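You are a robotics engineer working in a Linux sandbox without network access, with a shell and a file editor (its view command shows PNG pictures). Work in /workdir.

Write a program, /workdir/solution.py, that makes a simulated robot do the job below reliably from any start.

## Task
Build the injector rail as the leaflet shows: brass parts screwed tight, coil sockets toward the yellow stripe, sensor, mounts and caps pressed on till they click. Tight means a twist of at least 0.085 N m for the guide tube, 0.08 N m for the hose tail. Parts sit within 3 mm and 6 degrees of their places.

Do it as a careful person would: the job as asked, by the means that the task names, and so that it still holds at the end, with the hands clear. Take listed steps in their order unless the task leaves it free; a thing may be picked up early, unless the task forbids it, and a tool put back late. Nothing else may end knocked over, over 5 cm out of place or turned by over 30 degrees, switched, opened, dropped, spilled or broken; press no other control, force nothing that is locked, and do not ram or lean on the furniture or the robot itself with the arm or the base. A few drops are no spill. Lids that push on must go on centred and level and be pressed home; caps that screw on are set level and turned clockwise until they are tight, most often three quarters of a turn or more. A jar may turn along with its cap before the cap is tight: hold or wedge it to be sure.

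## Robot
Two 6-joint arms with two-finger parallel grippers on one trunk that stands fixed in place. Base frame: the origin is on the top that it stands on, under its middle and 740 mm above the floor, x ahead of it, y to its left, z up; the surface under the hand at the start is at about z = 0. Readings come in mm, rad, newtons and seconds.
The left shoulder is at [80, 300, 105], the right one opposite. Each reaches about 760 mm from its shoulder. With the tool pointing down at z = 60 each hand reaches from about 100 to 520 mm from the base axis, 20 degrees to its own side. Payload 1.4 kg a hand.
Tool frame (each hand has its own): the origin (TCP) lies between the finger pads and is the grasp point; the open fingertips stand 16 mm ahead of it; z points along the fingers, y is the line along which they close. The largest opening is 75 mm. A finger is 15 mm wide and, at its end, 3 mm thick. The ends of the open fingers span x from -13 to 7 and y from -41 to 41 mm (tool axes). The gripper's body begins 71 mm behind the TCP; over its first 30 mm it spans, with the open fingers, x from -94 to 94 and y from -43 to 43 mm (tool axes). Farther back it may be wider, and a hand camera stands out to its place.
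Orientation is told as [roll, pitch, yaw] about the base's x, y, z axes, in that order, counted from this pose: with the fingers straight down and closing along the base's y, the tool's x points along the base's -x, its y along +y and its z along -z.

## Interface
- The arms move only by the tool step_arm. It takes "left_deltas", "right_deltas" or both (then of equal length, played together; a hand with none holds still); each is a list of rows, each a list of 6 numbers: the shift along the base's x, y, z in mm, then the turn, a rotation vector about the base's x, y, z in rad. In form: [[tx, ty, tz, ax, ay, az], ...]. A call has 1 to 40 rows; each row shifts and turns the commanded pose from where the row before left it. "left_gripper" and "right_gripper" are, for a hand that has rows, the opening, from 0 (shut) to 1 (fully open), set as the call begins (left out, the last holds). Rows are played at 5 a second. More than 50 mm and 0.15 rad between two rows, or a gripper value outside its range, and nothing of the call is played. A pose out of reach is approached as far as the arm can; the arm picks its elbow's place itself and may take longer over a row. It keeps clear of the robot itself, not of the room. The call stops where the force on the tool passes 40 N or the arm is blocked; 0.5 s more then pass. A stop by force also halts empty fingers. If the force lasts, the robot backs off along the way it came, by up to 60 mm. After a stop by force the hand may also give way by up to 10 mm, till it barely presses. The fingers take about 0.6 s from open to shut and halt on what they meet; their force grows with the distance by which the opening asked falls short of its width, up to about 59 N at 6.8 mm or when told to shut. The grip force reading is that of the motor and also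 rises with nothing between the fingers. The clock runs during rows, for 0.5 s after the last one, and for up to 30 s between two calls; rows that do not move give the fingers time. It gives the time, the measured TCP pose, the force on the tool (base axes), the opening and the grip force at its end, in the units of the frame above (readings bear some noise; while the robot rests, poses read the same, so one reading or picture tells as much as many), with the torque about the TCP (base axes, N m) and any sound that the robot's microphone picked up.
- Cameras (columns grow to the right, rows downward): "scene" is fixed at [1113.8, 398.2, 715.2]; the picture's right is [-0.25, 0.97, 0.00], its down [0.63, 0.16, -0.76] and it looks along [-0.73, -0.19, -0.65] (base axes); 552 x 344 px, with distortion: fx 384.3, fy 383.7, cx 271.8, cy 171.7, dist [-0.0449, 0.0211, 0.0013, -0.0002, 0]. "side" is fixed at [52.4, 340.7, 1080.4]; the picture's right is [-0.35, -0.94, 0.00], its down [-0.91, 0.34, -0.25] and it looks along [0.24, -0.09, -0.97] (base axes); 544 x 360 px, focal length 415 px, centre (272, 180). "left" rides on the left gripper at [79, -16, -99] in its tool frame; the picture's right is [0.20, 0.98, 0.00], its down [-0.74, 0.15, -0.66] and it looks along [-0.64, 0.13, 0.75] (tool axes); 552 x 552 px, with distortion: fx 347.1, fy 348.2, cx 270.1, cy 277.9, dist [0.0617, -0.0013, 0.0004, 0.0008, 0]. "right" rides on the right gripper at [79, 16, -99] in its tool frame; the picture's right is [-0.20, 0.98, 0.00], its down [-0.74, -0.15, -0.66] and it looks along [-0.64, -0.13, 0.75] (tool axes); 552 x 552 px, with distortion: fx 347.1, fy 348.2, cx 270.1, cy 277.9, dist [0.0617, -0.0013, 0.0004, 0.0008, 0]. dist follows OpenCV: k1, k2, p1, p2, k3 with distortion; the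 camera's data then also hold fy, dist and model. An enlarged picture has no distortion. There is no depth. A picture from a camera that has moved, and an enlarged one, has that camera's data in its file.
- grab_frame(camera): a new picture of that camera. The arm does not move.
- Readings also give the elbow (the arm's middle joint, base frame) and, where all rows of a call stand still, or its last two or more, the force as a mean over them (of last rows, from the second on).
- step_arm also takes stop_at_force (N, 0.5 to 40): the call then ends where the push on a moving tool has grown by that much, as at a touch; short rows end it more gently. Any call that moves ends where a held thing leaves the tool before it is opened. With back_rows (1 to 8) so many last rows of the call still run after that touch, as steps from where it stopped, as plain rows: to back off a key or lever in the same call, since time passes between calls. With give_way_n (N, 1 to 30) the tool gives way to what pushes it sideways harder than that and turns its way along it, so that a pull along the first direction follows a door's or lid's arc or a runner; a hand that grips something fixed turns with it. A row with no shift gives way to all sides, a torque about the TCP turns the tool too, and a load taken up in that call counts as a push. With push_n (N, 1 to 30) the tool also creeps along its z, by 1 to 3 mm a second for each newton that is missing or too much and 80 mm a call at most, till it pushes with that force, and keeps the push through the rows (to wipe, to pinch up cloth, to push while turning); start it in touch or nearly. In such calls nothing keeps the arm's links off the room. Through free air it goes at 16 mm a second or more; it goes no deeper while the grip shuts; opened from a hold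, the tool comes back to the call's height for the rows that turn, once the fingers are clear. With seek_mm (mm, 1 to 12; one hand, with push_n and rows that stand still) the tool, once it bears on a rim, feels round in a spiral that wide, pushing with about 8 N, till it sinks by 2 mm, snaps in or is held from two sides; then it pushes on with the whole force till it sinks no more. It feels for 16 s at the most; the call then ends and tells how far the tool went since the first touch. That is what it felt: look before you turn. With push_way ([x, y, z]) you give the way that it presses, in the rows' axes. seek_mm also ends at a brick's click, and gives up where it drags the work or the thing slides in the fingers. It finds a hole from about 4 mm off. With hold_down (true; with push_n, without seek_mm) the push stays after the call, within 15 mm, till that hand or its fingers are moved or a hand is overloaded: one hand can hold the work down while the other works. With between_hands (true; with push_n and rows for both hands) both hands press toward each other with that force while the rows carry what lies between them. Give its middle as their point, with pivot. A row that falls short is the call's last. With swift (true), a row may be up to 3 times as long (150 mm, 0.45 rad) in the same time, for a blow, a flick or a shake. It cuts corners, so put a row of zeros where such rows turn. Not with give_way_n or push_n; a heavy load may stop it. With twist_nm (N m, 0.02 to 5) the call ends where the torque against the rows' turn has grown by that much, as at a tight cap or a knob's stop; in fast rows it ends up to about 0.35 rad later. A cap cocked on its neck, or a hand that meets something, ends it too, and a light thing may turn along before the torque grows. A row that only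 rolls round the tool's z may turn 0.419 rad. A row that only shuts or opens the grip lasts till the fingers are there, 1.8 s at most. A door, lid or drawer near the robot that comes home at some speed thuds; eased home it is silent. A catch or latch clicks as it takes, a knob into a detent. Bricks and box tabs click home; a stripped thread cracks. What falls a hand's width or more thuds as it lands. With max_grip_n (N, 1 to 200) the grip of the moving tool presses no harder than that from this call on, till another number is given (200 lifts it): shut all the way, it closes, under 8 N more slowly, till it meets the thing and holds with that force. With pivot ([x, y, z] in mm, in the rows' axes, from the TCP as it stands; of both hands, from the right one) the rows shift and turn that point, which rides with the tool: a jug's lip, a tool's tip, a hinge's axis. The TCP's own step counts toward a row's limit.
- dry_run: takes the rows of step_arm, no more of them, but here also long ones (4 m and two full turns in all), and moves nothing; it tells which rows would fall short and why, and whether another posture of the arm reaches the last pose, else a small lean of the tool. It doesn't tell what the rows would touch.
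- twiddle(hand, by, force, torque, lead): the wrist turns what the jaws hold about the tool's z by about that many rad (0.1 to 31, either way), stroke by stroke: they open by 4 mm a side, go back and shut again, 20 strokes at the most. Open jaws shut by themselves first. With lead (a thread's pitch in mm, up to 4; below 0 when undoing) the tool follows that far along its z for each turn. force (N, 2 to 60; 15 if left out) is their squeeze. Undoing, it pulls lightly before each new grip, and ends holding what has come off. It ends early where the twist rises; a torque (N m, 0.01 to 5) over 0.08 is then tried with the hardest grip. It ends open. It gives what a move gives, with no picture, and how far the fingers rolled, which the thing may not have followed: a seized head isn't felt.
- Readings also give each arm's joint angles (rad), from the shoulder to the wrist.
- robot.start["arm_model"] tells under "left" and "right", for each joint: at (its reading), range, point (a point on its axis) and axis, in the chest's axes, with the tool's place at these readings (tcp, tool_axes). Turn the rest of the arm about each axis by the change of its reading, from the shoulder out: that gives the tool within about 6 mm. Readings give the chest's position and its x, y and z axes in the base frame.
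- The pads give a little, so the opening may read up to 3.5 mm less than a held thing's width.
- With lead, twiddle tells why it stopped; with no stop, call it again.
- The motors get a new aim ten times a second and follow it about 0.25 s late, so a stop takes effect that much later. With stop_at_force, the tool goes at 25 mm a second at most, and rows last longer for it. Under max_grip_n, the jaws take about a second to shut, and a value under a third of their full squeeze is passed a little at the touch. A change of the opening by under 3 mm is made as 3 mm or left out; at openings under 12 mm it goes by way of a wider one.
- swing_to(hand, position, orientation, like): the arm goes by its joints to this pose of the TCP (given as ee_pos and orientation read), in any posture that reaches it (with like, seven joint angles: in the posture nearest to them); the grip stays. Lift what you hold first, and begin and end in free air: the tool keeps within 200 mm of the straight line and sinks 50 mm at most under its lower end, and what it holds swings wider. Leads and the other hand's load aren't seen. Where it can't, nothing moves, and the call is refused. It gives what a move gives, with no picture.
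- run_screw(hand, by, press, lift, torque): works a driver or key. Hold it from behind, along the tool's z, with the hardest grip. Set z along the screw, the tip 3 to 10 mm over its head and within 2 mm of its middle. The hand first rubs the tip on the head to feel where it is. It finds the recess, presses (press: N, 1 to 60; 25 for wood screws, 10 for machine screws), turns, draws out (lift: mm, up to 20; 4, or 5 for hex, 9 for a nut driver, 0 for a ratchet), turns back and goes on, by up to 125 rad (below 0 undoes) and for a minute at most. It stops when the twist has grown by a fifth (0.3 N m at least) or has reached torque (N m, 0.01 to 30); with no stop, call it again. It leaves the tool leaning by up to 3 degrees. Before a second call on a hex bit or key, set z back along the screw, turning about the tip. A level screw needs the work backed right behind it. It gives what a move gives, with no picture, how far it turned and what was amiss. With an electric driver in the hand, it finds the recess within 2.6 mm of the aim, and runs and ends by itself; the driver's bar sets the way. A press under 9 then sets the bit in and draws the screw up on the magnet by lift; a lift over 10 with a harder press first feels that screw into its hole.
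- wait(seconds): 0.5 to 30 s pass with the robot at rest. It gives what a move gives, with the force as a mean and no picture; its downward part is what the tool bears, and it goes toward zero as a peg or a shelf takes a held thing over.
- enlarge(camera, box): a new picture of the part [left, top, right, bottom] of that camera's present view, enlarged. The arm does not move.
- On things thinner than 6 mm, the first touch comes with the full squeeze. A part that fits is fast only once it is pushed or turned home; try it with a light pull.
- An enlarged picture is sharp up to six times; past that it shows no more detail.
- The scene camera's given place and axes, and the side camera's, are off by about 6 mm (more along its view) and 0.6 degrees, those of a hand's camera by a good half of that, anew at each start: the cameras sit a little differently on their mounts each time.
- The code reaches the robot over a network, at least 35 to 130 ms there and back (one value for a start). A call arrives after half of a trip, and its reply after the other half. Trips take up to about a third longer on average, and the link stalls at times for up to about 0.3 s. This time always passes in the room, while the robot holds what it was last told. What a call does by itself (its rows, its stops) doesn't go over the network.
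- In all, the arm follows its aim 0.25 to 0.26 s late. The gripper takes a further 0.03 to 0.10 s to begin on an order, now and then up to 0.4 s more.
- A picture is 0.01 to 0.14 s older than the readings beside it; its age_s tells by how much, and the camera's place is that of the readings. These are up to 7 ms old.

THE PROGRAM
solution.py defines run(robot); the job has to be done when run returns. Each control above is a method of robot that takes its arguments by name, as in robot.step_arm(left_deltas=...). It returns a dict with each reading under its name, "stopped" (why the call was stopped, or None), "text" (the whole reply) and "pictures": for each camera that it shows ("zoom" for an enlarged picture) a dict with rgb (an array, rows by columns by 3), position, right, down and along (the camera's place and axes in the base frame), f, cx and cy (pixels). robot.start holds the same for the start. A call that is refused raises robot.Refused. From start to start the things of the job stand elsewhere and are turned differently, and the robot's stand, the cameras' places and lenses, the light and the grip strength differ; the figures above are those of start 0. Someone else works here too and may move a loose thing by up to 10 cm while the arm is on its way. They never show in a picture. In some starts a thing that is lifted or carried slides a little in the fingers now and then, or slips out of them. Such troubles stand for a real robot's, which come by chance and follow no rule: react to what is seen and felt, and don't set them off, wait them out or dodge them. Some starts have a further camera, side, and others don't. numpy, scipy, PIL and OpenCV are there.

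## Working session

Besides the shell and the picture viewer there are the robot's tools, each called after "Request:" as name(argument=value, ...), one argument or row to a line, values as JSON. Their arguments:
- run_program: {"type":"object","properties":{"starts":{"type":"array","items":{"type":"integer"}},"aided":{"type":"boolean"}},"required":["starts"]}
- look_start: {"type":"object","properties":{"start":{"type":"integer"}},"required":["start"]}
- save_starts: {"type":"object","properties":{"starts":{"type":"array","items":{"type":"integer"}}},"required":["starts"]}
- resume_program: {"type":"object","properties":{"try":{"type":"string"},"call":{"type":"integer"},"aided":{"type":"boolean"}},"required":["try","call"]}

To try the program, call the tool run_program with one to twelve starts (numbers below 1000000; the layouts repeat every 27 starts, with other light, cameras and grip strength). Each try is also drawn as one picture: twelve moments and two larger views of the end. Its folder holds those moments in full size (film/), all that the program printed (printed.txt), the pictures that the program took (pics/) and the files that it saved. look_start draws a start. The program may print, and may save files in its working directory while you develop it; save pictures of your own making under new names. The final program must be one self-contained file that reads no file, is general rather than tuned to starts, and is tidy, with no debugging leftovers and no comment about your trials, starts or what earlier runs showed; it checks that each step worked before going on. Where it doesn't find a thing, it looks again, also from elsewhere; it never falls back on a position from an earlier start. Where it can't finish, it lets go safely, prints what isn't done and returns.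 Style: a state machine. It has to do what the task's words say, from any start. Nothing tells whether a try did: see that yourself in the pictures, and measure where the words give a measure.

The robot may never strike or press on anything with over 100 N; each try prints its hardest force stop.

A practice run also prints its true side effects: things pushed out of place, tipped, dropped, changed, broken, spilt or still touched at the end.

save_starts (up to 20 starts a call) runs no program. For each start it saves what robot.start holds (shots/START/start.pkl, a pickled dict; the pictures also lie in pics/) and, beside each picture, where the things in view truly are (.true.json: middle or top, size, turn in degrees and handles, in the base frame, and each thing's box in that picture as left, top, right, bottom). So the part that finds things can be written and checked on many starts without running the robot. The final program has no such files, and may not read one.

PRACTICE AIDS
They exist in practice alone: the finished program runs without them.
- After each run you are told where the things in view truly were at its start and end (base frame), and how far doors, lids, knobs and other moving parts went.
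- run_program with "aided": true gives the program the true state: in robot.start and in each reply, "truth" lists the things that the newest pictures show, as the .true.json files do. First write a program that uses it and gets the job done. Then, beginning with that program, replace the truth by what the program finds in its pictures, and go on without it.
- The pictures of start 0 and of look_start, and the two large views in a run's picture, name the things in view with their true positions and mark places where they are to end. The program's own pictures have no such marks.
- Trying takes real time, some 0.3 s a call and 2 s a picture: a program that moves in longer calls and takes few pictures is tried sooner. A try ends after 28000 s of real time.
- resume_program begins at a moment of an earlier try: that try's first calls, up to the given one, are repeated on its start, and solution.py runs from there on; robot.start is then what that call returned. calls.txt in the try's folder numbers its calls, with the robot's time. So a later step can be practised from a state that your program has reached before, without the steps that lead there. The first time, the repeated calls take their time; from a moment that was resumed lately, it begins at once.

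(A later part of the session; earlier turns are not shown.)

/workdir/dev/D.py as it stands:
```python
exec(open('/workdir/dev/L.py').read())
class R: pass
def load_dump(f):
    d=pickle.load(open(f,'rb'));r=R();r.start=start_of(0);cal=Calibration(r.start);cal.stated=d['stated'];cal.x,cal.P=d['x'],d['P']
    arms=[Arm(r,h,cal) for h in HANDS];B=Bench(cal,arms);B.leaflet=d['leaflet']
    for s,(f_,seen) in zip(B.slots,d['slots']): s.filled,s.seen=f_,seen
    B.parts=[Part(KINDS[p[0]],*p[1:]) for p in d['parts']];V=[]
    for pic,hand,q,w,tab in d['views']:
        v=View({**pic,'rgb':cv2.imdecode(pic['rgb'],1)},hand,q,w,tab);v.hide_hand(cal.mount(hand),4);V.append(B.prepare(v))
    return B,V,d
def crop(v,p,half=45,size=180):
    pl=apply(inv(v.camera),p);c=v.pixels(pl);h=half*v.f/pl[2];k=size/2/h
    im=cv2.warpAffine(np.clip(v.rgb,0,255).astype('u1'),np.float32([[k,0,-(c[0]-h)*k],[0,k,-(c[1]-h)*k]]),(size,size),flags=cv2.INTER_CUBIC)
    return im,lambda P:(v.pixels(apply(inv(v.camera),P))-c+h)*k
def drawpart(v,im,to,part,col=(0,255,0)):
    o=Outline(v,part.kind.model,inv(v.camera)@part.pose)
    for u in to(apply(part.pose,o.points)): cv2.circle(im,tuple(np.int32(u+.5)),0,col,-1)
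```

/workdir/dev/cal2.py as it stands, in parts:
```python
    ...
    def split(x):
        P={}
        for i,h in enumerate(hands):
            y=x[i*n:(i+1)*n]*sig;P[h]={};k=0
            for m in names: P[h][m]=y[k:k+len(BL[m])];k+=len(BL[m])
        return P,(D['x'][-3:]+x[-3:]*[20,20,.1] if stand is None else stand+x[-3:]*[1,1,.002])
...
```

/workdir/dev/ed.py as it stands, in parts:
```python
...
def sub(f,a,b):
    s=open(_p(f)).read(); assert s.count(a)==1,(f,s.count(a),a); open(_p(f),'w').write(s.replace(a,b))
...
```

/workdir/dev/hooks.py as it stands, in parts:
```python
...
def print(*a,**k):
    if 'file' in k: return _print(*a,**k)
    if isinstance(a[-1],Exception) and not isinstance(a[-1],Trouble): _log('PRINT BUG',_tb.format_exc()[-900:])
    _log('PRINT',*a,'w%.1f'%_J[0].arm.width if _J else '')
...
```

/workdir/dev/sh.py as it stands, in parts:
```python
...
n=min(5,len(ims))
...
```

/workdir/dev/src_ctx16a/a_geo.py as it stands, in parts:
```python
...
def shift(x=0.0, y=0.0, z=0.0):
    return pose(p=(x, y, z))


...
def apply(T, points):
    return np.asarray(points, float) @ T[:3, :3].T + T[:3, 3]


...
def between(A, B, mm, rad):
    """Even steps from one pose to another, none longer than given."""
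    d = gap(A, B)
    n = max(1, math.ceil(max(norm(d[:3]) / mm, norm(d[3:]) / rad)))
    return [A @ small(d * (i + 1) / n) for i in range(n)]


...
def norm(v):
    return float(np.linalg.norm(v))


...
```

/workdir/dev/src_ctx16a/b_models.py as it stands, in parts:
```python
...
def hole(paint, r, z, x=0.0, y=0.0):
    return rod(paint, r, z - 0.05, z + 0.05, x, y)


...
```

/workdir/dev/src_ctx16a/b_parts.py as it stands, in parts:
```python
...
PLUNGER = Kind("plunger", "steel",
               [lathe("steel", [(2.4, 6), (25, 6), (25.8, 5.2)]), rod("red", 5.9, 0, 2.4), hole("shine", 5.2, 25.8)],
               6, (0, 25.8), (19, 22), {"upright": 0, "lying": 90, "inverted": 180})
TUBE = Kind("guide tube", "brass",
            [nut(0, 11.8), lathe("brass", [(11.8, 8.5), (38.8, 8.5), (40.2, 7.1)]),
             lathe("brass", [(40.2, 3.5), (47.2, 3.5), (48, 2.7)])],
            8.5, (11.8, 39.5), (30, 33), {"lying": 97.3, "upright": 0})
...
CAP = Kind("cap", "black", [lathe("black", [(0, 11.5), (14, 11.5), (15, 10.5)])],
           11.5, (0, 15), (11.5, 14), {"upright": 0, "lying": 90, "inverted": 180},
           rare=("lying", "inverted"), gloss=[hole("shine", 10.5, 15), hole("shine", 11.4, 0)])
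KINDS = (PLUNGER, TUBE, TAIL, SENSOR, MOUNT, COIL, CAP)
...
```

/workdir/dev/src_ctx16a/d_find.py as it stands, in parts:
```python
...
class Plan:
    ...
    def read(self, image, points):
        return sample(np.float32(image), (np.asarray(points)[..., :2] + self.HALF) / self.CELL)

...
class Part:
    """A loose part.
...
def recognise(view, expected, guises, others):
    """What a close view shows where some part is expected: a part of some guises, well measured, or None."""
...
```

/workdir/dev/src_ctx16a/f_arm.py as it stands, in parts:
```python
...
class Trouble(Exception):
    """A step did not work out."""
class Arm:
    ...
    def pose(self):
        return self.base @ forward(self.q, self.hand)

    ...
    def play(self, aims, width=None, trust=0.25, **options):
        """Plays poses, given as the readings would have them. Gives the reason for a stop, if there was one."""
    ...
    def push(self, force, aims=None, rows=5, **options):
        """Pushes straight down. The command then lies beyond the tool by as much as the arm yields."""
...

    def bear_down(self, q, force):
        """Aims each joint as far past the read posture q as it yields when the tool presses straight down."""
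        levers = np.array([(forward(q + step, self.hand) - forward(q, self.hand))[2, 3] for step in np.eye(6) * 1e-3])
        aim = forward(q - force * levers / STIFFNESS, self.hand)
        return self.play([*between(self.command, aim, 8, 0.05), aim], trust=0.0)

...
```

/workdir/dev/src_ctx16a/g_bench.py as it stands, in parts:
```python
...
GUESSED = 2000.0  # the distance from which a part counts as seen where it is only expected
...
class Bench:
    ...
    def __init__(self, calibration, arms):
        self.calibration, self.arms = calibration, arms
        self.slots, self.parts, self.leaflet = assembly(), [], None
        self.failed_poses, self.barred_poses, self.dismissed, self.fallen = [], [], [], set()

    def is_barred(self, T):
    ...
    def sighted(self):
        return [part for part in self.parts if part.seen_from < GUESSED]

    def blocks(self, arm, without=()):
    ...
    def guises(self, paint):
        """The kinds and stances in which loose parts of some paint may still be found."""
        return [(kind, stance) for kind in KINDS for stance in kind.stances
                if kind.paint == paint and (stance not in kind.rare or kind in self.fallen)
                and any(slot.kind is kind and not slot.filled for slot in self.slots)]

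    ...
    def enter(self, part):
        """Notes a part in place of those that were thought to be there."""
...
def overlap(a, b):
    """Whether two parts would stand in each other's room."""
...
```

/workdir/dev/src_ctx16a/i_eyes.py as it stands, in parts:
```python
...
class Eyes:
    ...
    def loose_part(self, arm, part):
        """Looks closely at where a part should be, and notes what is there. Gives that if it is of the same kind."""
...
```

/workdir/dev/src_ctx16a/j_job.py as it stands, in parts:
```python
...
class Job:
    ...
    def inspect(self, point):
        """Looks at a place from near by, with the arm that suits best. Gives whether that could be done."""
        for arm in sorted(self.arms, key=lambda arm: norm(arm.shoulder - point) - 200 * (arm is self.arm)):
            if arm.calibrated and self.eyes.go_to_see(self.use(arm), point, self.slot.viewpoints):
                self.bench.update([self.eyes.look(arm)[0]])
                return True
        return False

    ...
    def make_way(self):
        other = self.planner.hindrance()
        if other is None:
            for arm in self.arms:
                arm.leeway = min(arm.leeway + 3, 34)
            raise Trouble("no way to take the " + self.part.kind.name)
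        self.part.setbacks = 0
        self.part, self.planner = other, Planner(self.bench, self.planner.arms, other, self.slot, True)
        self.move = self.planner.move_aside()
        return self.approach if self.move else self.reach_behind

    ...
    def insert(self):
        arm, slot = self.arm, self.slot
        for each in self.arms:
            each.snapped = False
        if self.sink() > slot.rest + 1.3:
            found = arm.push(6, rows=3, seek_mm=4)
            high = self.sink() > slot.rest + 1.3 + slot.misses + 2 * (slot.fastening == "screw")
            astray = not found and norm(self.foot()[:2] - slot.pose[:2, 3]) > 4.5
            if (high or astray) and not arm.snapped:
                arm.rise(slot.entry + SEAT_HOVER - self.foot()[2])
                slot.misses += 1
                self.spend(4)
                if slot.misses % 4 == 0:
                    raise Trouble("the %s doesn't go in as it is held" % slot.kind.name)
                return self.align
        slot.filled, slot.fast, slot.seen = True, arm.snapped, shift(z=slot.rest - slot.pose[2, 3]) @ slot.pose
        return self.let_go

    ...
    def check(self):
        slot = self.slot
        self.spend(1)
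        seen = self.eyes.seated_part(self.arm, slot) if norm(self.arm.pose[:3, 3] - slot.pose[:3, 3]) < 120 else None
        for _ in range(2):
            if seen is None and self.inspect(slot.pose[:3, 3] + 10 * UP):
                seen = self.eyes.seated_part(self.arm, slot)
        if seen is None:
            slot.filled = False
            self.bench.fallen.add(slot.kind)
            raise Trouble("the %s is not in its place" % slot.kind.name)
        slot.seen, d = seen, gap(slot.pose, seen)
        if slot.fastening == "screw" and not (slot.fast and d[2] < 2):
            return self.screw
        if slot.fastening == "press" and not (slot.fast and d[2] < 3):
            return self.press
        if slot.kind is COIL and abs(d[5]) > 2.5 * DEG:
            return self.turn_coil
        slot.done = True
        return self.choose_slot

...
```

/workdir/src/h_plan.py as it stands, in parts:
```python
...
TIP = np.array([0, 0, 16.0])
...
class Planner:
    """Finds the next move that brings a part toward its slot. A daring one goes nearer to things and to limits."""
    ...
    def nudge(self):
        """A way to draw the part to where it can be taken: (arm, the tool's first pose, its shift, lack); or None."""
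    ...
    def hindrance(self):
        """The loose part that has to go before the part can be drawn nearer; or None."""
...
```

```bash
cd /workdir && cat > dev/c355c.py <<'E'
exec(open('/workdir/dev/D.py').read())
for t in (1640,1677,2020):
    f=sorted(glob.glob('/workdir/runs/046_start355/d_%04d_loose.pkl'%t))[0]
    B,V,d=load_dump(f)
    print(t,[(p.kind.name,p.stance,p.centre.round(),round(p.score,2),round(p.seen_from)) for p in B.parts])
E
python dev/c355c.py; cat src/d_find.py | sed -n 1,330p
```

```text
1640 [('coil', 'upright', array([ -79., -494.,   13.]), np.float64(0.4), 323), ('cap', 'upright', array([71., 35.,  8.]), np.float64(0.73), 199), ('cap', 'upright', array([ 122., -201.,    8.]), np.float64(0.57), 236), ('cap', 'upright', array([ 169., -110.,    8.]), np.float64(0.78), 236), ('cap', 'upright', array([  21., -230.,    8.]), np.float64(0.65), 216), ('cap', 'upright', array([276., 292.,   8.]), np.float64(0.46), 264), ('coil', 'upright', array([316., 289.,   5.]), np.float64(0.67), 200)]
1677 [('cap', 'upright', array([71., 35.,  8.]), np.float64(0.73), 199), ('cap', 'upright', array([ 122., -201.,    8.]), np.float64(0.57), 236), ('cap', 'upright', array([ 169., -110.,    8.]), np.float64(0.78), 236), ('cap', 'upright', array([  21., -230.,    8.]), np.float64(0.65), 216), ('cap', 'upright', array([276., 292.,   8.]), np.float64(0.46), 264), ('cap', 'upright', array([188., 210.,   8.]), np.float64(0.57), 189), ('coil', 'upright', array([317., 289.,   6.]), np.float64(0.69), 200)]
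2020 [('cap', 'upright', array([ 122., -201.,    8.]), np.float64(0.57), 236), ('cap', 'upright', array([  21., -229.,    8.]), np.float64(0.53), 275), ('cap', 'upright', array([ 170., -107.,    8.]), np.float64(0.71), 211), ('cap', 'upright', array([70., 40.,  8.]), np.float64(0.72), 240), ('cap', 'upright', array([188., 209.,   8.]), np.float64(0.58), 200), ('cap', 'upright', array([278., 288.,   8.]), np.float64(0.5), 246), ('coil', 'upright', array([318., 287.,   6.]), np.float64(0.65), 200)]
# ------------------------------------------------------------- finding parts

class Plan:
    """A map of the bench, drawn from views: where each paint shows, and small sharp shapes."""

    PAINTS = ("brass", "blue", "green", "orange", "black")
    CELL, HALF = 2.0, 540.0

    def __init__(self, views):
        cell = self.CELL
        size = (round(2 * self.HALF / cell),) * 2
        sums, self.seen = np.zeros((len(self.PAINTS) + 2, *size), np.float32), np.zeros(size, np.float32)
        for view in views:
            to_camera = inv(view.camera) @ shift(-self.HALF, -self.HALF, 11)
            lens = np.array([[view.f, 0, view.centre[0]], [0, view.f, view.centre[1]], [0, 0, 1]])
            H = lens @ (to_camera[:3, [0, 1, 3]] * [cell, cell, 1])

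            def laid_flat(image):
                return cv2.warpPerspective(np.float32(image), H, size, flags=cv2.INTER_LINEAR | cv2.WARP_INVERSE_MAP,
                                           borderMode=cv2.BORDER_REPLICATE)
            uv = np.stack(np.meshgrid(*(np.linspace(0, n - 1, 24) for n in view.size)), -1)
            steep = cv2.resize(np.maximum(-(view.rays(uv) @ view.camera[2, :3]), 0), view.size)
            ahead = np.add.outer(H[2, 1] * np.arange(size[1]), H[2, 0] * np.arange(size[0])) + H[2, 2] > 0
            weight = np.pad(np.where(view.open & (steep > 0.4), steep ** 4, 0)[1:-1, 1:-1], 1)
            weight = laid_flat(weight) * ahead
            blur = max(0.4, 0.4 * cell * view.f / view.camera[2, 3])
            logs = laid_flat(cv2.GaussianBlur(view.logs, (0, 0), blur))
            paper = np.clip(logs @ np.float32([7.1, -6.9, 0.1]), -1.0, 1.0)
            logs -= cv2.resize(cv2.medianBlur(np.uint8(np.clip(logs[::4, ::4].mean(2) * 80 + 160, 0, 255)), 13)
                               / 80 - 2, size)[..., None].astype(np.float32)
            dx, dy = (cv2.Sobel(logs @ CONTRAST, -1, *d) / 8 for d in ((1, 0), (0, 1)))
            inner = cv2.erode(np.uint8(weight > 0), np.ones((5, 5)))
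            xx, xy, yy = (cv2.GaussianBlur(p.sum(2) * inner, (0, 0), 5 / cell) for p in (dx * dx, dx * dy, dy * dy))
            sharp = np.sqrt(np.maximum((xx + yy) / 2 - np.hypot((xx - yy) / 2, xy), 0))
            sums += np.array([*map(shades(logs).get, self.PAINTS), sharp, paper]) * weight
            self.seen += weight
        self.maps = dict(zip((*self.PAINTS, "steel", "paper"), sums / (self.seen + 0.01)))

    def read(self, image, points):
        return sample(np.float32(image), (np.asarray(points)[..., :2] + self.HALF) / self.CELL)

    def peaks(self, paint, floor):
        """Places where a paint is thickest, best first."""
        image = self.maps[paint]
        if paint != "steel":
            image = cv2.GaussianBlur(image, (0, 0), (8 if paint in ("brass", "orange") else 5) / self.CELL)
        top = cv2.dilate(image, np.ones((2 * round(11 / self.CELL) + 1,) * 2))
        rows, columns = np.nonzero((image >= top) & (image > floor))
        return [np.array([columns[i], rows[i]]) * self.CELL - self.HALF for i in np.argsort(-image[rows, columns])]

    def best_place(self, image, points, judge, xs, ys, yaws):
        """The place of a pattern of points on a map that a judge of the values there likes best."""
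        centres, best = np.array(list(itertools.product(xs, ys)), float), (-np.inf, None)
        for yaw in np.array(yaws) * DEG:
            score = judge(self.read(image, centres[:, None] + np.array(points) @ rz(yaw)[:2, :2].T))
            if score.max() > best[0]:
                best = (score.max(), flat(*centres[score.argmax()], yaw))
        return best

    def leaflet(self):
        """The place of the middle of the leaflet's lower edge; its x points away from the reader."""
        pairs = [((d, y), (-d, y)) for y in range(-200, 201, 20) for d in (8, 18)]
        pairs += [((d, s * 200), (d, s * 240)) for s in (1, -1) for d in range(10, 50, 6)]
        score, place = self.best_place(self.maps["paper"], np.reshape(pairs, (-1, 2)),
                                       lambda v: np.minimum(v[:, ::2] - v[:, 1::2], 0.4).mean(1),
                                       range(120, 380, 4), range(-160, 161, 8), range(-30, 31, 2))
        return place if score > 0.1 else None


def leaflet_fit(views, place):
    """How sharply some views show the lower edge and the sides of a leaflet in some place."""
    T, total = place @ pose(ry(30 * DEG)), 0.0
    edges = [((0, y, z), (0, y, z + 60)) for y in (-210, 210) for z in (5, 65, 125)]
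    edges += [((0, y, 2), (0, y + 100, 2)) for y in (-200, -100, 0, 100)]
    points = apply(T, np.array([np.linspace(*edge, 12) for edge in edges]))
    for view in views:
        near = apply(inv(view.camera), points)
        uv = view.pixels(near)
        across = (uv[:, -1:] - uv[:, :1])[..., ::-1] * [1, -1]
        across *= 3 / (np.linalg.norm(across, axis=2, keepdims=True) + 1e-9)
        step = (sample(view.logs, uv + across) - sample(view.logs, uv - across)) @ CONTRAST
        shown = view.sees(uv) & (near[..., 2] > 50)
        total += np.minimum(np.linalg.norm(np.median(step * shown[..., None], axis=1), axis=1), 0.25).sum()
    return total


def directed(kind, stance):
    """Whether it matters how a part is turned on the table."""
    return stance in LYING or kind is COIL


class Part:
    """A loose part.

    place: a frame on the ground under its middle; score: how well the pictures matched; seen_from: from how far.
    """

    def __init__(self, kind, stance, place, score=1.0, seen_from=200.0):
        self.kind, self.stance, self.place, self.score, self.seen_from = kind, stance, place, score, seen_from
        self.setbacks = self.clarity = 0
        self.pose = place @ kind.stances[stance]
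        self.centre = apply(self.pose, (0, 0, kind.length / 2))


def in_holder(kind):
    """The parts of some kind that could stand in the holder's rings."""
    ys, z = {PLUNGER: (RING_YS[:4], 4), SENSOR: (RING_YS[4:], 5)}.get(kind, ([], 0))
    return [Part(kind, "upright", shift(RING_X, y, z), 0.42) for y in ys]


def over_holder(part):
    return abs(part.centre[0] - RING_X) < part.kind.radius + 8 and abs(part.centre[1] - RING_YS[2]) < 108


def plausible(part):
    """A part as it was seen, or standing in the holder if it was seen there; None if it can't be there."""
    if not over_holder(part):
        return part
    for standing in in_holder(part.kind):
        if abs(standing.centre[1] - part.centre[1]) < 15:
            return Part(part.kind, "upright", standing.place, part.score, part.seen_from)
    return None


def edge_field(logs):
    """Edges as vectors of twice their angle, so that it doesn't matter which side is the brighter."""
    dx, dy = (cv2.Sobel(logs @ CONTRAST, -1, *d) / 8 for d in ((1, 0), (0, 1)))
    a, b = (dx * dx - dy * dy).sum(2), 2 * (dx * dy).sum(2)
    size = np.hypot(a, b) + 1e-9
    return [c * np.minimum(np.sqrt(size) / 0.07, 1) / size for c in (a, b)]


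class Patch:
    """The piece of a view around a point of the table, at one pixel a millimetre."""

    HALF = 36

    def __init__(self, view, point, reach):
        self.view, self.point, self.reach = view, np.array(point, float), round(reach)
        self.to_camera = inv(view.camera)
        place = apply(self.to_camera, self.point + 10 * UP)
        self.uv, self.scale = view.pixels(place), view.f / max(place[2], 20)
        steps = np.arange(-self.HALF - self.reach, self.HALF + self.reach + 1) * self.scale
        uv = self.uv + np.stack(np.meshgrid(steps, steps), -1)
        shown = np.float32(view.sees(uv, view.open))
        logs = sample(cv2.blur(view.logs, (round(self.scale) | 1,) * 2), uv)
        if shown.any():
            logs -= np.median(logs.mean(2)[shown > 0])
        self.shades = {paint: shade * shown for paint, shade in shades(logs).items()}
        self.edges = [e * shown for e in edge_field(logs)]

    def spots(self, T, points):
        return (self.view.pixels(apply(T, points)) - self.uv) / self.scale + self.HALF

    def colour_score(self, model, T):
        labels = np.full((2 * self.HALF + 1,) * 2, 255, np.uint8)
        for k in np.argsort(-np.linalg.norm(apply(T, model.centres), axis=1)):
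            cv2.fillConvexPoly(labels, cv2.convexHull(np.int32(self.spots(T, model.corners[k]) * 8)), int(k), shift=3)
        around = cv2.dilate(np.uint8(labels < 255), np.ones((9, 9))) * (labels == 255)
        score, area = 0.0, 0.0
        for paint in self.shades.keys() & set(model.paints):
            own = np.float32(np.isin(labels, np.flatnonzero(model.paints == paint)))
            pattern = own - around * min(1.0, 2 * own.sum() / (around.sum() + 1))
            score = score + cv2.matchTemplate(self.shades[paint], np.float32(pattern), cv2.TM_CCORR)
            area += own.sum()
        return score / (area + 1) if "red" in model.paints else score / max(area, 200)

    def edge_score(self, model, T):
        outline = Outline(self.view, model, T)
        u, v = np.clip(np.rint(self.spots(T, outline.points)), 0, 2 * self.HALF).astype(int).T
        x, y = outline.normals.T
        score = 0.0
        for field, part in zip(self.edges, (x * x - y * y, 2 * x * y)):
            pattern = np.zeros((2 * self.HALF + 1,) * 2, np.float32)
            np.add.at(pattern, (v, u), part * outline.weight)
            score = score + cv2.matchTemplate(field, pattern, cv2.TM_CCORR)
        return score / (outline.weight.sum() + 3)

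    def match(self, kind, stance, yaws=None):
        """The part of that kind and stance that matches best near the point."""
        if yaws is None:
            yaws = np.arange(0, 360 if directed(kind, stance) else 60 if kind.paint == "brass" else 1, 15) * DEG
        options = [(yaw, model, self.to_camera @ pose(rz(yaw), self.point) @ kind.stances[stance])
                   for yaw in yaws for model in kind.looks]
        colours = [self.colour_score(model, T) for _, model, T in options]
        top = max(colour.max() for colour in colours)
        weights, best = (0.25, 0.85) if kind is PLUNGER else (0.6, 0.45), (-1.0, pose(p=self.point))
        for (yaw, model, T), colour in zip(options, colours):
            if kind is PLUNGER or colour.max() > max(0.1, top - 0.15):
                _, score, _, at = cv2.minMaxLoc(weights[0] * colour + weights[1] * self.edge_score(model, T))
                if score > best[0]:
                    ray = self.view.rays(self.uv + (np.array(at) - self.reach) * self.scale)
                    best = (score, pose(rz(yaw), to_level(self.view.camera, ray, self.point[2] + 10) - 10 * UP))
        return Part(kind, stance, best[1], best[0], norm(self.point - self.view.camera[:3, 3]))


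def views_of(views, point):
    """The views that show the table around a point, the clearest first."""
    ring = np.array([(14, 0, 5), (-14, 0, 5), (0, 14, 5), (0, -14, 5), (0, 0, 25)]) + point
    ranked = []
    for view in views:
        place = apply(inv(view.camera), ring)
        shown = (view.sees(view.pixels(place), view.open) & (place[:, 2] > 30)).mean()
        steep = view.camera[2, 3] / norm(place[0])
        if shown > 0.5 and steep > 0.4:
            ranked.append((shown ** 2 * min(steep, 0.8) / norm(place[0]), view))
    return [view for _, view in sorted(ranked, key=lambda pair: -pair[0])]


def identify(views, point, guises):
    """The part that best explains a spot, of some guises, each a kind and a stance."""
    views, found = views_of(views, point)[:3], []
    for leading in views:
        patch = Patch(leading, point, 20 if guises[0][0].length > 26 else 12)
        for kind, stance in guises:
            first = patch.match(kind, stance)
            yaws = heading(first.place) + np.array([-8, 0, 8] if stance in LYING else [0]) * DEG
            scores = [first.score] + [max(0.0, Patch(view, first.place[:3, 3], 6).match(kind, stance, yaws).score)
                                      for view in views if view is not leading and first.score > 0.2]
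            first.score = np.mean(scores) - (0.0 if stance == next(iter(kind.stances)) else 0.1)
            found.append(first)
        if kind is PLUNGER or max(part.score for part in found) > 0.5:
            break
    return max(filter(None, map(plausible, found)), key=lambda part: part.score, default=None)


def refine(view, part, others=(), degrees=8):
    """Fits a part's outline where it rests. Its score is then the share of the outline found."""
    stance = part.kind.stances[part.stance]
    A, reach = adjoint(inv(stance)), 2.5 * view.f / norm(part.centre - view.camera[:3, 3])
    fits = [Fit(view, model, inv(view.camera) @ part.pose, A @ spread((3, 3, 1.3), (0.6, 0.6, degrees)) @ A.T,
                reach, others) for model in part.kind.looks]
    fit = max(fits, key=lambda fit: fit.support)
    place = view.camera @ fit.pose @ inv(stance)
    return Part(part.kind, part.stance, pose(rz(heading(place)), place[:3, 3]), fit.support)


def displacement(view, part):
    """How far from its noted place a part shows in a close view, in height too; None if it doesn't show."""
    eye, distance = view.camera[:3, 3], norm(part.centre - view.camera[:3, 3])
    ray = Patch(view, part.place[:3, 3], 26).match(part.kind, part.stance, [heading(part.place)]).centre - eye
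    guesses = [shift(*eye + ray / norm(ray) * (distance + more) - part.centre) @ part.pose for more in (-10, 0, 10)]
    fits = [Fit(view, model, inv(view.camera) @ guess, spread(7, 4), 3 * view.f / distance)
            for guess in guesses for model in part.kind.looks]
    fit = max(fits, key=lambda fit: fit.support)
    return apply(view.camera @ fit.pose @ inv(part.pose), part.centre) - part.centre if fit.support > 0.45 else None


CLEAR = 7.0
SOCKET = Model([("black", COIL.model.corners[-1])], spacing=1.0)
SOCKET_YAWS = np.arange(-180, 180, 2) * DEG
SPOOL = Model([rod("orange", 15.8, -0.5, 27.3)])


def socket_scores(view, T, stance, others):
    """How well the socket of a coil that stands at some place in the camera fits, for each turn of the coil."""
    scale, s = view.f / norm(T[:3, 3]), SOCKET.samples
    image = cv2.GaussianBlur(view.logs @ CONTRAST, (0, 0), 0.25 * scale)
    edges = np.unique(s[:, 6:14].round(3), axis=0, return_inverse=True)[1].ravel() == np.arange(12)[:, None]
    scores = []
    for yaw in SOCKET_YAWS:
        turned = T @ pose(rz(yaw)) @ COIL.stances[stance]
        place, eye = apply(turned, s[:, :3]), inv(turned)[:, 3]
        uv, depth = view.pixels(place), np.linalg.norm(place, axis=1)
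        along = view.pixels(apply(turned, s[:, :3] + s[:, 3:6])) - uv
        length = np.linalg.norm(along, axis=1) + 1e-9
        shown = (first_paint([(SPOOL, T), *others], place / depth[:, None])[0] > depth) & view.sees(uv)
        weight = edges * shown * ((s[:, 6:10] @ eye > 0) | (s[:, 10:14] @ eye > 0)) * length / scale
        across = along[:, ::-1] * [1, -1] / length[:, None] * max(1.5, 0.7 * scale)
        lines = np.einsum("en,nsk->esk", weight, sample(image, uv[:, None] + across[:, None] * [[-3], [-1], [1], [3]]))
        steps = np.linalg.norm(np.diff(lines, axis=1), axis=2) / (weight.sum(1, keepdims=True) + 0.5)
        scores.append(weight.sum(1) @ (np.clip(steps @ [-0.5, 1, -0.5] / 0.15, 0, 1) ** 0.5 - 0.25))
    return np.array(scores) + 3 * (stance == "upright")


def orient_coil(view, coil, expected, stances, others):
    """A standing coil, with the way up and the turn that its socket shows; as expected if that was seen more clearly."""
    scores = np.array([socket_scores(view, inv(view.camera) @ coil.place, stance, others) for stance in stances])
    row, column = np.unravel_index(scores.argmax(), scores.shape)
    best, coil = scores.max(), Part(COIL, stances[row], coil.place @ pose(rz(SOCKET_YAWS[column])))
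    scores[row, np.cos(SOCKET_YAWS - SOCKET_YAWS[column]) > math.cos(0.3)] = -np.inf
    clarity = best - scores.max()
    if clarity < min(CLEAR, expected.clarity):
        coil, clarity = Part(COIL, expected.stance, pose(expected.place[:3, :3], coil.place[:3, 3])), expected.clarity
    coil = refine(view, coil, others, 1.5)
    coil.clarity = clarity
    return coil


def bore_contrast(view, cap):
    """How much darker the middle of a standing cap's upper face is than the rest of it."""
    around = np.arange(0, 360, 15) * DEG
    rings = [apply(inv(view.camera) @ cap.place, [(r * math.cos(a), r * math.sin(a), CAP.length) for a in around])
             for r in (2.0, 7.5)]
    middle, rim = (sample(view.logs, view.pixels(ring)[None])[0].mean(1) for ring in rings)
    return np.percentile(rim, 25) - np.percentile(middle, 25)


def recognise(view, expected, guises, others):
    """What a close view shows where some part is expected: a part of some guises, well measured, or None."""
    patch, best = Patch(view, expected.place[:3, 3], 18), (0.0, None)
    guesses = [patch.match(*guise) for guise in guises]
    guesses.append(Patch(view, expected.place[:3, 3], 4).match(expected.kind, expected.stance))
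    if expected.stance in LYING:
        quarter = heading(expected.place) + np.arange(-40, 41, 8) * DEG
        guesses += [patch.match(expected.kind, expected.stance, quarter + k * math.pi / 2) for k in range(4)]
    guesses = list(filter(None, map(plausible, guesses)))
    for guess in guesses:
        if guess.score > max(other.score for other in guesses) - 0.2 and (guess.score > 0.42 or guess.kind is PLUNGER):
            found = refine(view, guess, others)
            stances = [stance for kind, stance in guises if kind is found.kind and stance not in LYING]
            if found.kind is COIL and found.stance in stances:
                found = orient_coil(view, found, expected, stances, others)
            if found.kind is CAP and found.stance in stances:
                found = Part(CAP, stances[-1 if bore_contrast(view, found) > 0.5 else 0], found.place, found.score)
            merit = found.score + guess.score + 0.05 * ((found.kind, found.stance) == (expected.kind, expected.stance))
            if found.score > 0.5 - 0.1 * over_holder(found) and merit > best[0]:
                best = (merit, found)
    return best[1]
```

```bash
cd /workdir && cat > dev/c355c.py <<'E'
exec(open('/workdir/dev/D.py').read())
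for f in sorted(glob.glob('/workdir/runs/046_start355/d_*_loose.pkl')):
    if int(f.split('/')[-1][2:6])<1640: continue
    B,V,d=load_dump(f)
    for p in B.parts:
        if p.kind is CAP and norm(p.centre[:2]-d['extra'][2][:2,3])<50:
            r=recognise(V[0],p,B.guises('black'),[])
            print(f[-15:],p.centre.round(),round(p.score,2),r and (r.centre.round(),r.score))
E
python dev/c355c.py
```

```text
_1640_loose.pkl [276. 292.   8.] 0.46 None
_1677_loose.pkl [276. 292.   8.] 0.46 None
_1703_loose.pkl [279. 291.   8.] 0.48 None
_1729_loose.pkl [279. 291.   8.] 0.48 None
_1784_loose.pkl [279. 291.   8.] 0.48 None
_1812_loose.pkl [279. 291.   8.] 0.48 None
_1838_loose.pkl [279. 291.   8.] 0.48 None
_1866_loose.pkl [279. 291.   8.] 0.48 None
_1973_loose.pkl [279. 291.   8.] 0.48 None
_1993_loose.pkl [279. 291.   8.] 0.48 None
_2020_loose.pkl [278. 288.   8.] 0.5 None
_2047_loose.pkl [278. 288.   8.] 0.5 None
_2157_loose.pkl [278. 288.   8.] 0.5 None
_2184_loose.pkl [278. 288.   8.] 0.5 None
_2213_loose.pkl [278. 288.   8.] 0.5 None
_2241_loose.pkl [279. 290.   8.] 0.48 None
_2272_loose.pkl [279. 290.   8.] 0.48 None
_2278_loose.pkl [279. 290.   8.] 0.48 None
_2305_loose.pkl [279. 290.   8.] 0.48 None
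_2334_loose.pkl [279. 290.   8.] 0.48 None
_2412_loose.pkl [279. 290.   8.] 0.48 None
_2417_loose.pkl [279. 290.   8.] 0.48 None
_2444_loose.pkl [279. 290.   8.] 0.48 None
_2472_loose.pkl [279. 290.   8.] 0.48 None
_2577_loose.pkl [279. 290.   8.] 0.48 None
_2582_loose.pkl [279. 290.   8.] 0.48 None
_2610_loose.pkl [279. 290.   8.] 0.48 None
_2637_loose.pkl [278. 289.   8.] 0.48 None
```

```bash
cd /workdir && python - <<'E'
exec(open('dev/ed.py').read())
sub('g_bench.py',"""        self.failed_poses, self.barred_poses, self.dismissed, self.fallen = [], [], [], set()
""","""        self.failed_poses, self.barred_poses, self.dismissed, self.shadows, self.fallen = [], [], [], [], set()
""")
sub('g_bench.py',"""        return [part for part in self.parts if part.seen_from < GUESSED]
""","""        \"\"\"The parts to keep clear of: not those only expected, nor faint ones where a close look showed nothing.\"\"\"
        return [part for part in self.parts if part.seen_from < GUESSED and not any(
            part.score < 0.6 and other.kind is part.kind and overlap(other, part) for other in self.shadows)]
""")
sub('j_job.py',"""        self.part, self.planner = other, Planner(self.bench, self.planner.arms, other, self.slot, True)
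""","""        seen = self.eyes.loose_part(self.arm, other) if self.inspect(other.centre) else other
        if seen is None:
            self.bench.shadows.append(other)
            return self.find
        self.part, self.planner = seen, Planner(self.bench, self.planner.arms, seen, self.slot, True)
""")
sub('j_job.py',"""            found = arm.push(6, rows=3, seek_mm=4)
""","""            found = arm.seek()
""")
sub('f_arm.py',"""    def bear_down(self, q, force):
""","""    def seek(self):
        \"\"\"Feels round for a hole. Gives whether it was found; if not, light touches take the strain off the arm.\"\"\"
        found = self.push(6, rows=3, seek_mm=4)
        for _ in range(0 if found else 2):
            self.play(between(self.command, shift(z=-7) @ self.command, 1.5, 1), stop_at_force=0.5)
        return found

    def bear_down(self, q, force):
""")
sub('j_job.py',"""            self.bench.fallen.add(slot.kind)
            raise Trouble("the %s is not in its place" % slot.kind.name)
""","""            self.bench.fallen.add(slot.kind)
            for under in self.bench.slots:
                if (under.kind, slot.kind) == (PLUNGER, TUBE) and under.pose[1, 3] == slot.pose[1, 3]:
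                    under.done = False
            raise Trouble("the %s is not in its place" % slot.kind.name)
""")
E
cat > dev/c355.py <<'E'
exec(open('/workdir/dev/D.py').read())
for a in sys.argv[1:]:
    r,t=a.split(':');f=sorted(glob.glob('/workdir/runs/%s_start%s/d_%04d_loose.pkl'%(*r.split('_'),int(t))))[0]
    B,V,d=load_dump(f)
    k,st,pl=d['extra'];p=Part(KINDS[k],st,pl);p=recognise(V[0],p,[(p.kind,st)],[]);B.enter(p)
    for i in range(3):
        P=Planner(B,B.arms,p,[s for s in B.slots if s.kind is p.kind][-1],True);t0=time.time();n=P.nudge()
        print(a,P.kind.name,p.centre.round(),n and ('r %.0f'%norm((p.centre-n[0].shoulder)[:2]),n[0].hand,apply(n[1],TIP)-p.place[:3,3],n[1][:3,2]*10,n[2].round(),round(norm(n[3]))),'%ds'%(time.time()-t0))
        if n: break
        o=P.hindrance();print('  hindrance',o and (o.kind.name,o.centre.round(),o.score))
        if o: B.shadows.append(o)
E
python dev/c355.py 046_355:1640 046_355:1677 046_355:2020; W=170 dev/lg.sh 046 152 1625 1665; python dev/sh.py 046_152:1625-1665
```

```text
046_355:1640 coil [316. 289.   5.] None 4s
  hindrance ('cap', array([276., 292.,   8.]), np.float64(0.4560631724682884))
046_355:1640 coil [316. 289.   5.] ('r 709', 'left', array([ 0. ,  0. , 26.9]), array([ 9.31,  1.64, -3.26]), array([-120.,    0.,    0.]), 0) 5s
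046_355:1677 coil [316. 288.   7.] None 4s
  hindrance ('cap', array([276., 292.,   8.]), np.float64(0.4560631724682884))
046_355:1677 coil [316. 288.   7.] ('r 709', 'left', array([ 0. ,  0. , 26.9]), array([ 9.31,  1.64, -3.26]), array([-120.,    0.,    0.]), 0) 5s
046_355:2020 coil [318. 287.   6.] None 4s
  hindrance ('cap', array([278., 288.,   8.]), np.float64(0.49702020570413175))
046_355:2020 coil [318. 287.   6.] ('r 709', 'left', array([ 0. ,  0. , 26.9]), array([ 9.31,  1.64, -3.26]), array([-120.,    0.,    0.]), 0) 5s
1634.1 CHECK #935 coil -63
1634.1 seated coil p[-0.8 -0.1 -2.3] ax[ 0. 0.3 57.3] yaw -0.5 sup 0.69 len 92
1634.1 FIND #937 coil -21
1637.5 look REJ sup 0.61 len 54 sur 1.7
1637.5 loose coil upright [-111.4 212.9 13.5] sup 0.85 upright d[ 1.5 2.3 -2.4] z-2.4 dyaw 1
1637.5 PLAN #940 
1637.5 plan coil upright [-109.8 215.2 11.1] score 0.85 left cost 5.2 tilt -0 open 60 -> slot
1637.5 APPROACH #940 
1643.3 loose coil upright [-109.8 215.2 11.1] sup 0.70 upright d[-0.3 -1.8 -0. ] z-2.4 dyaw 1
1643.3 PICK #944 
1645.9 #946 step_arm {} F [-0.9 0.3 0.6] M [ 0. 1. -1.] w 59.9 tcp [165.6 358.7 52. ] | left hand out of reach, approached as far as the arm can: row 2 (row 2: the arm wo
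1645.9 PRINT Trouble: something is in the way under the hand w59.9
1645.9 PUT_BACK #946 
1645.9 BACK_OFF #946 
1646.9 FIND #947 coil -21
1649.6 look no rail
1649.6 loose coil upright [170.2 182.6 13.5] sup 0.89 upright d[ 1.3 -0.7 -1.9] z-1.9 dyaw 4
1649.6 PLAN #950 
1649.6 plan coil upright [171.5 181.9 11.6] score 0.89 left cost 4.7 tilt -0 open 60 -> slot
1649.6 APPROACH #950 
1653.8 loose coil upright [171.5 181.9 11.6] sup 0.64 upright d[-2.4 0.7 0.8] z-1.1 dyaw 0
1653.8 PICK #952 
1661.2 held ['0.71', '0.70'] w41.0 was p[-0.3 6. 27.9] ax[ 0. -0. -57.3] now p[-1.9 6.7 27.5] ax[ 0.7 -0. -57.3]
1661.2 amend cost 1.8 tilt -1 -> slot
1661.2 ALIGN #959 
10
```

View /tmp/a.png

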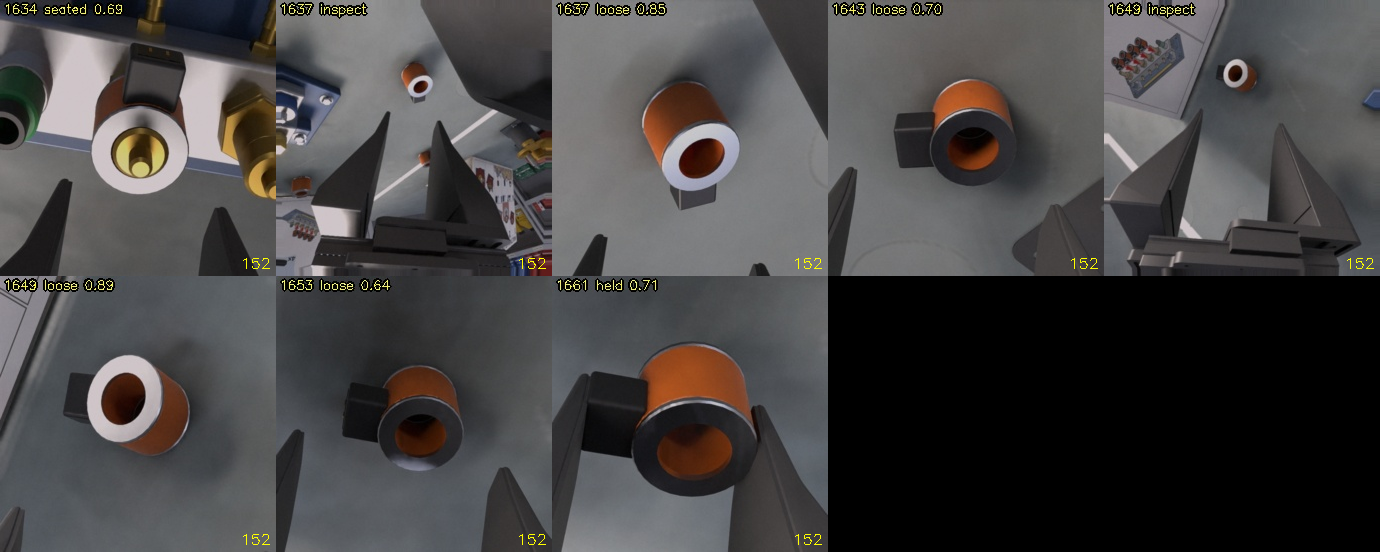

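```bash
cd /workdir && cat src/*.py dev/hooks.py > solution.py; python -c "import ast;ast.parse(open('/workdir/solution.py').read())"; rm -rf dev/src_ctx16b; cp -r src dev/src_ctx16b; df -h . | tail -1
```

```text
/dev/vda        252G   20G   62G  24% /
```

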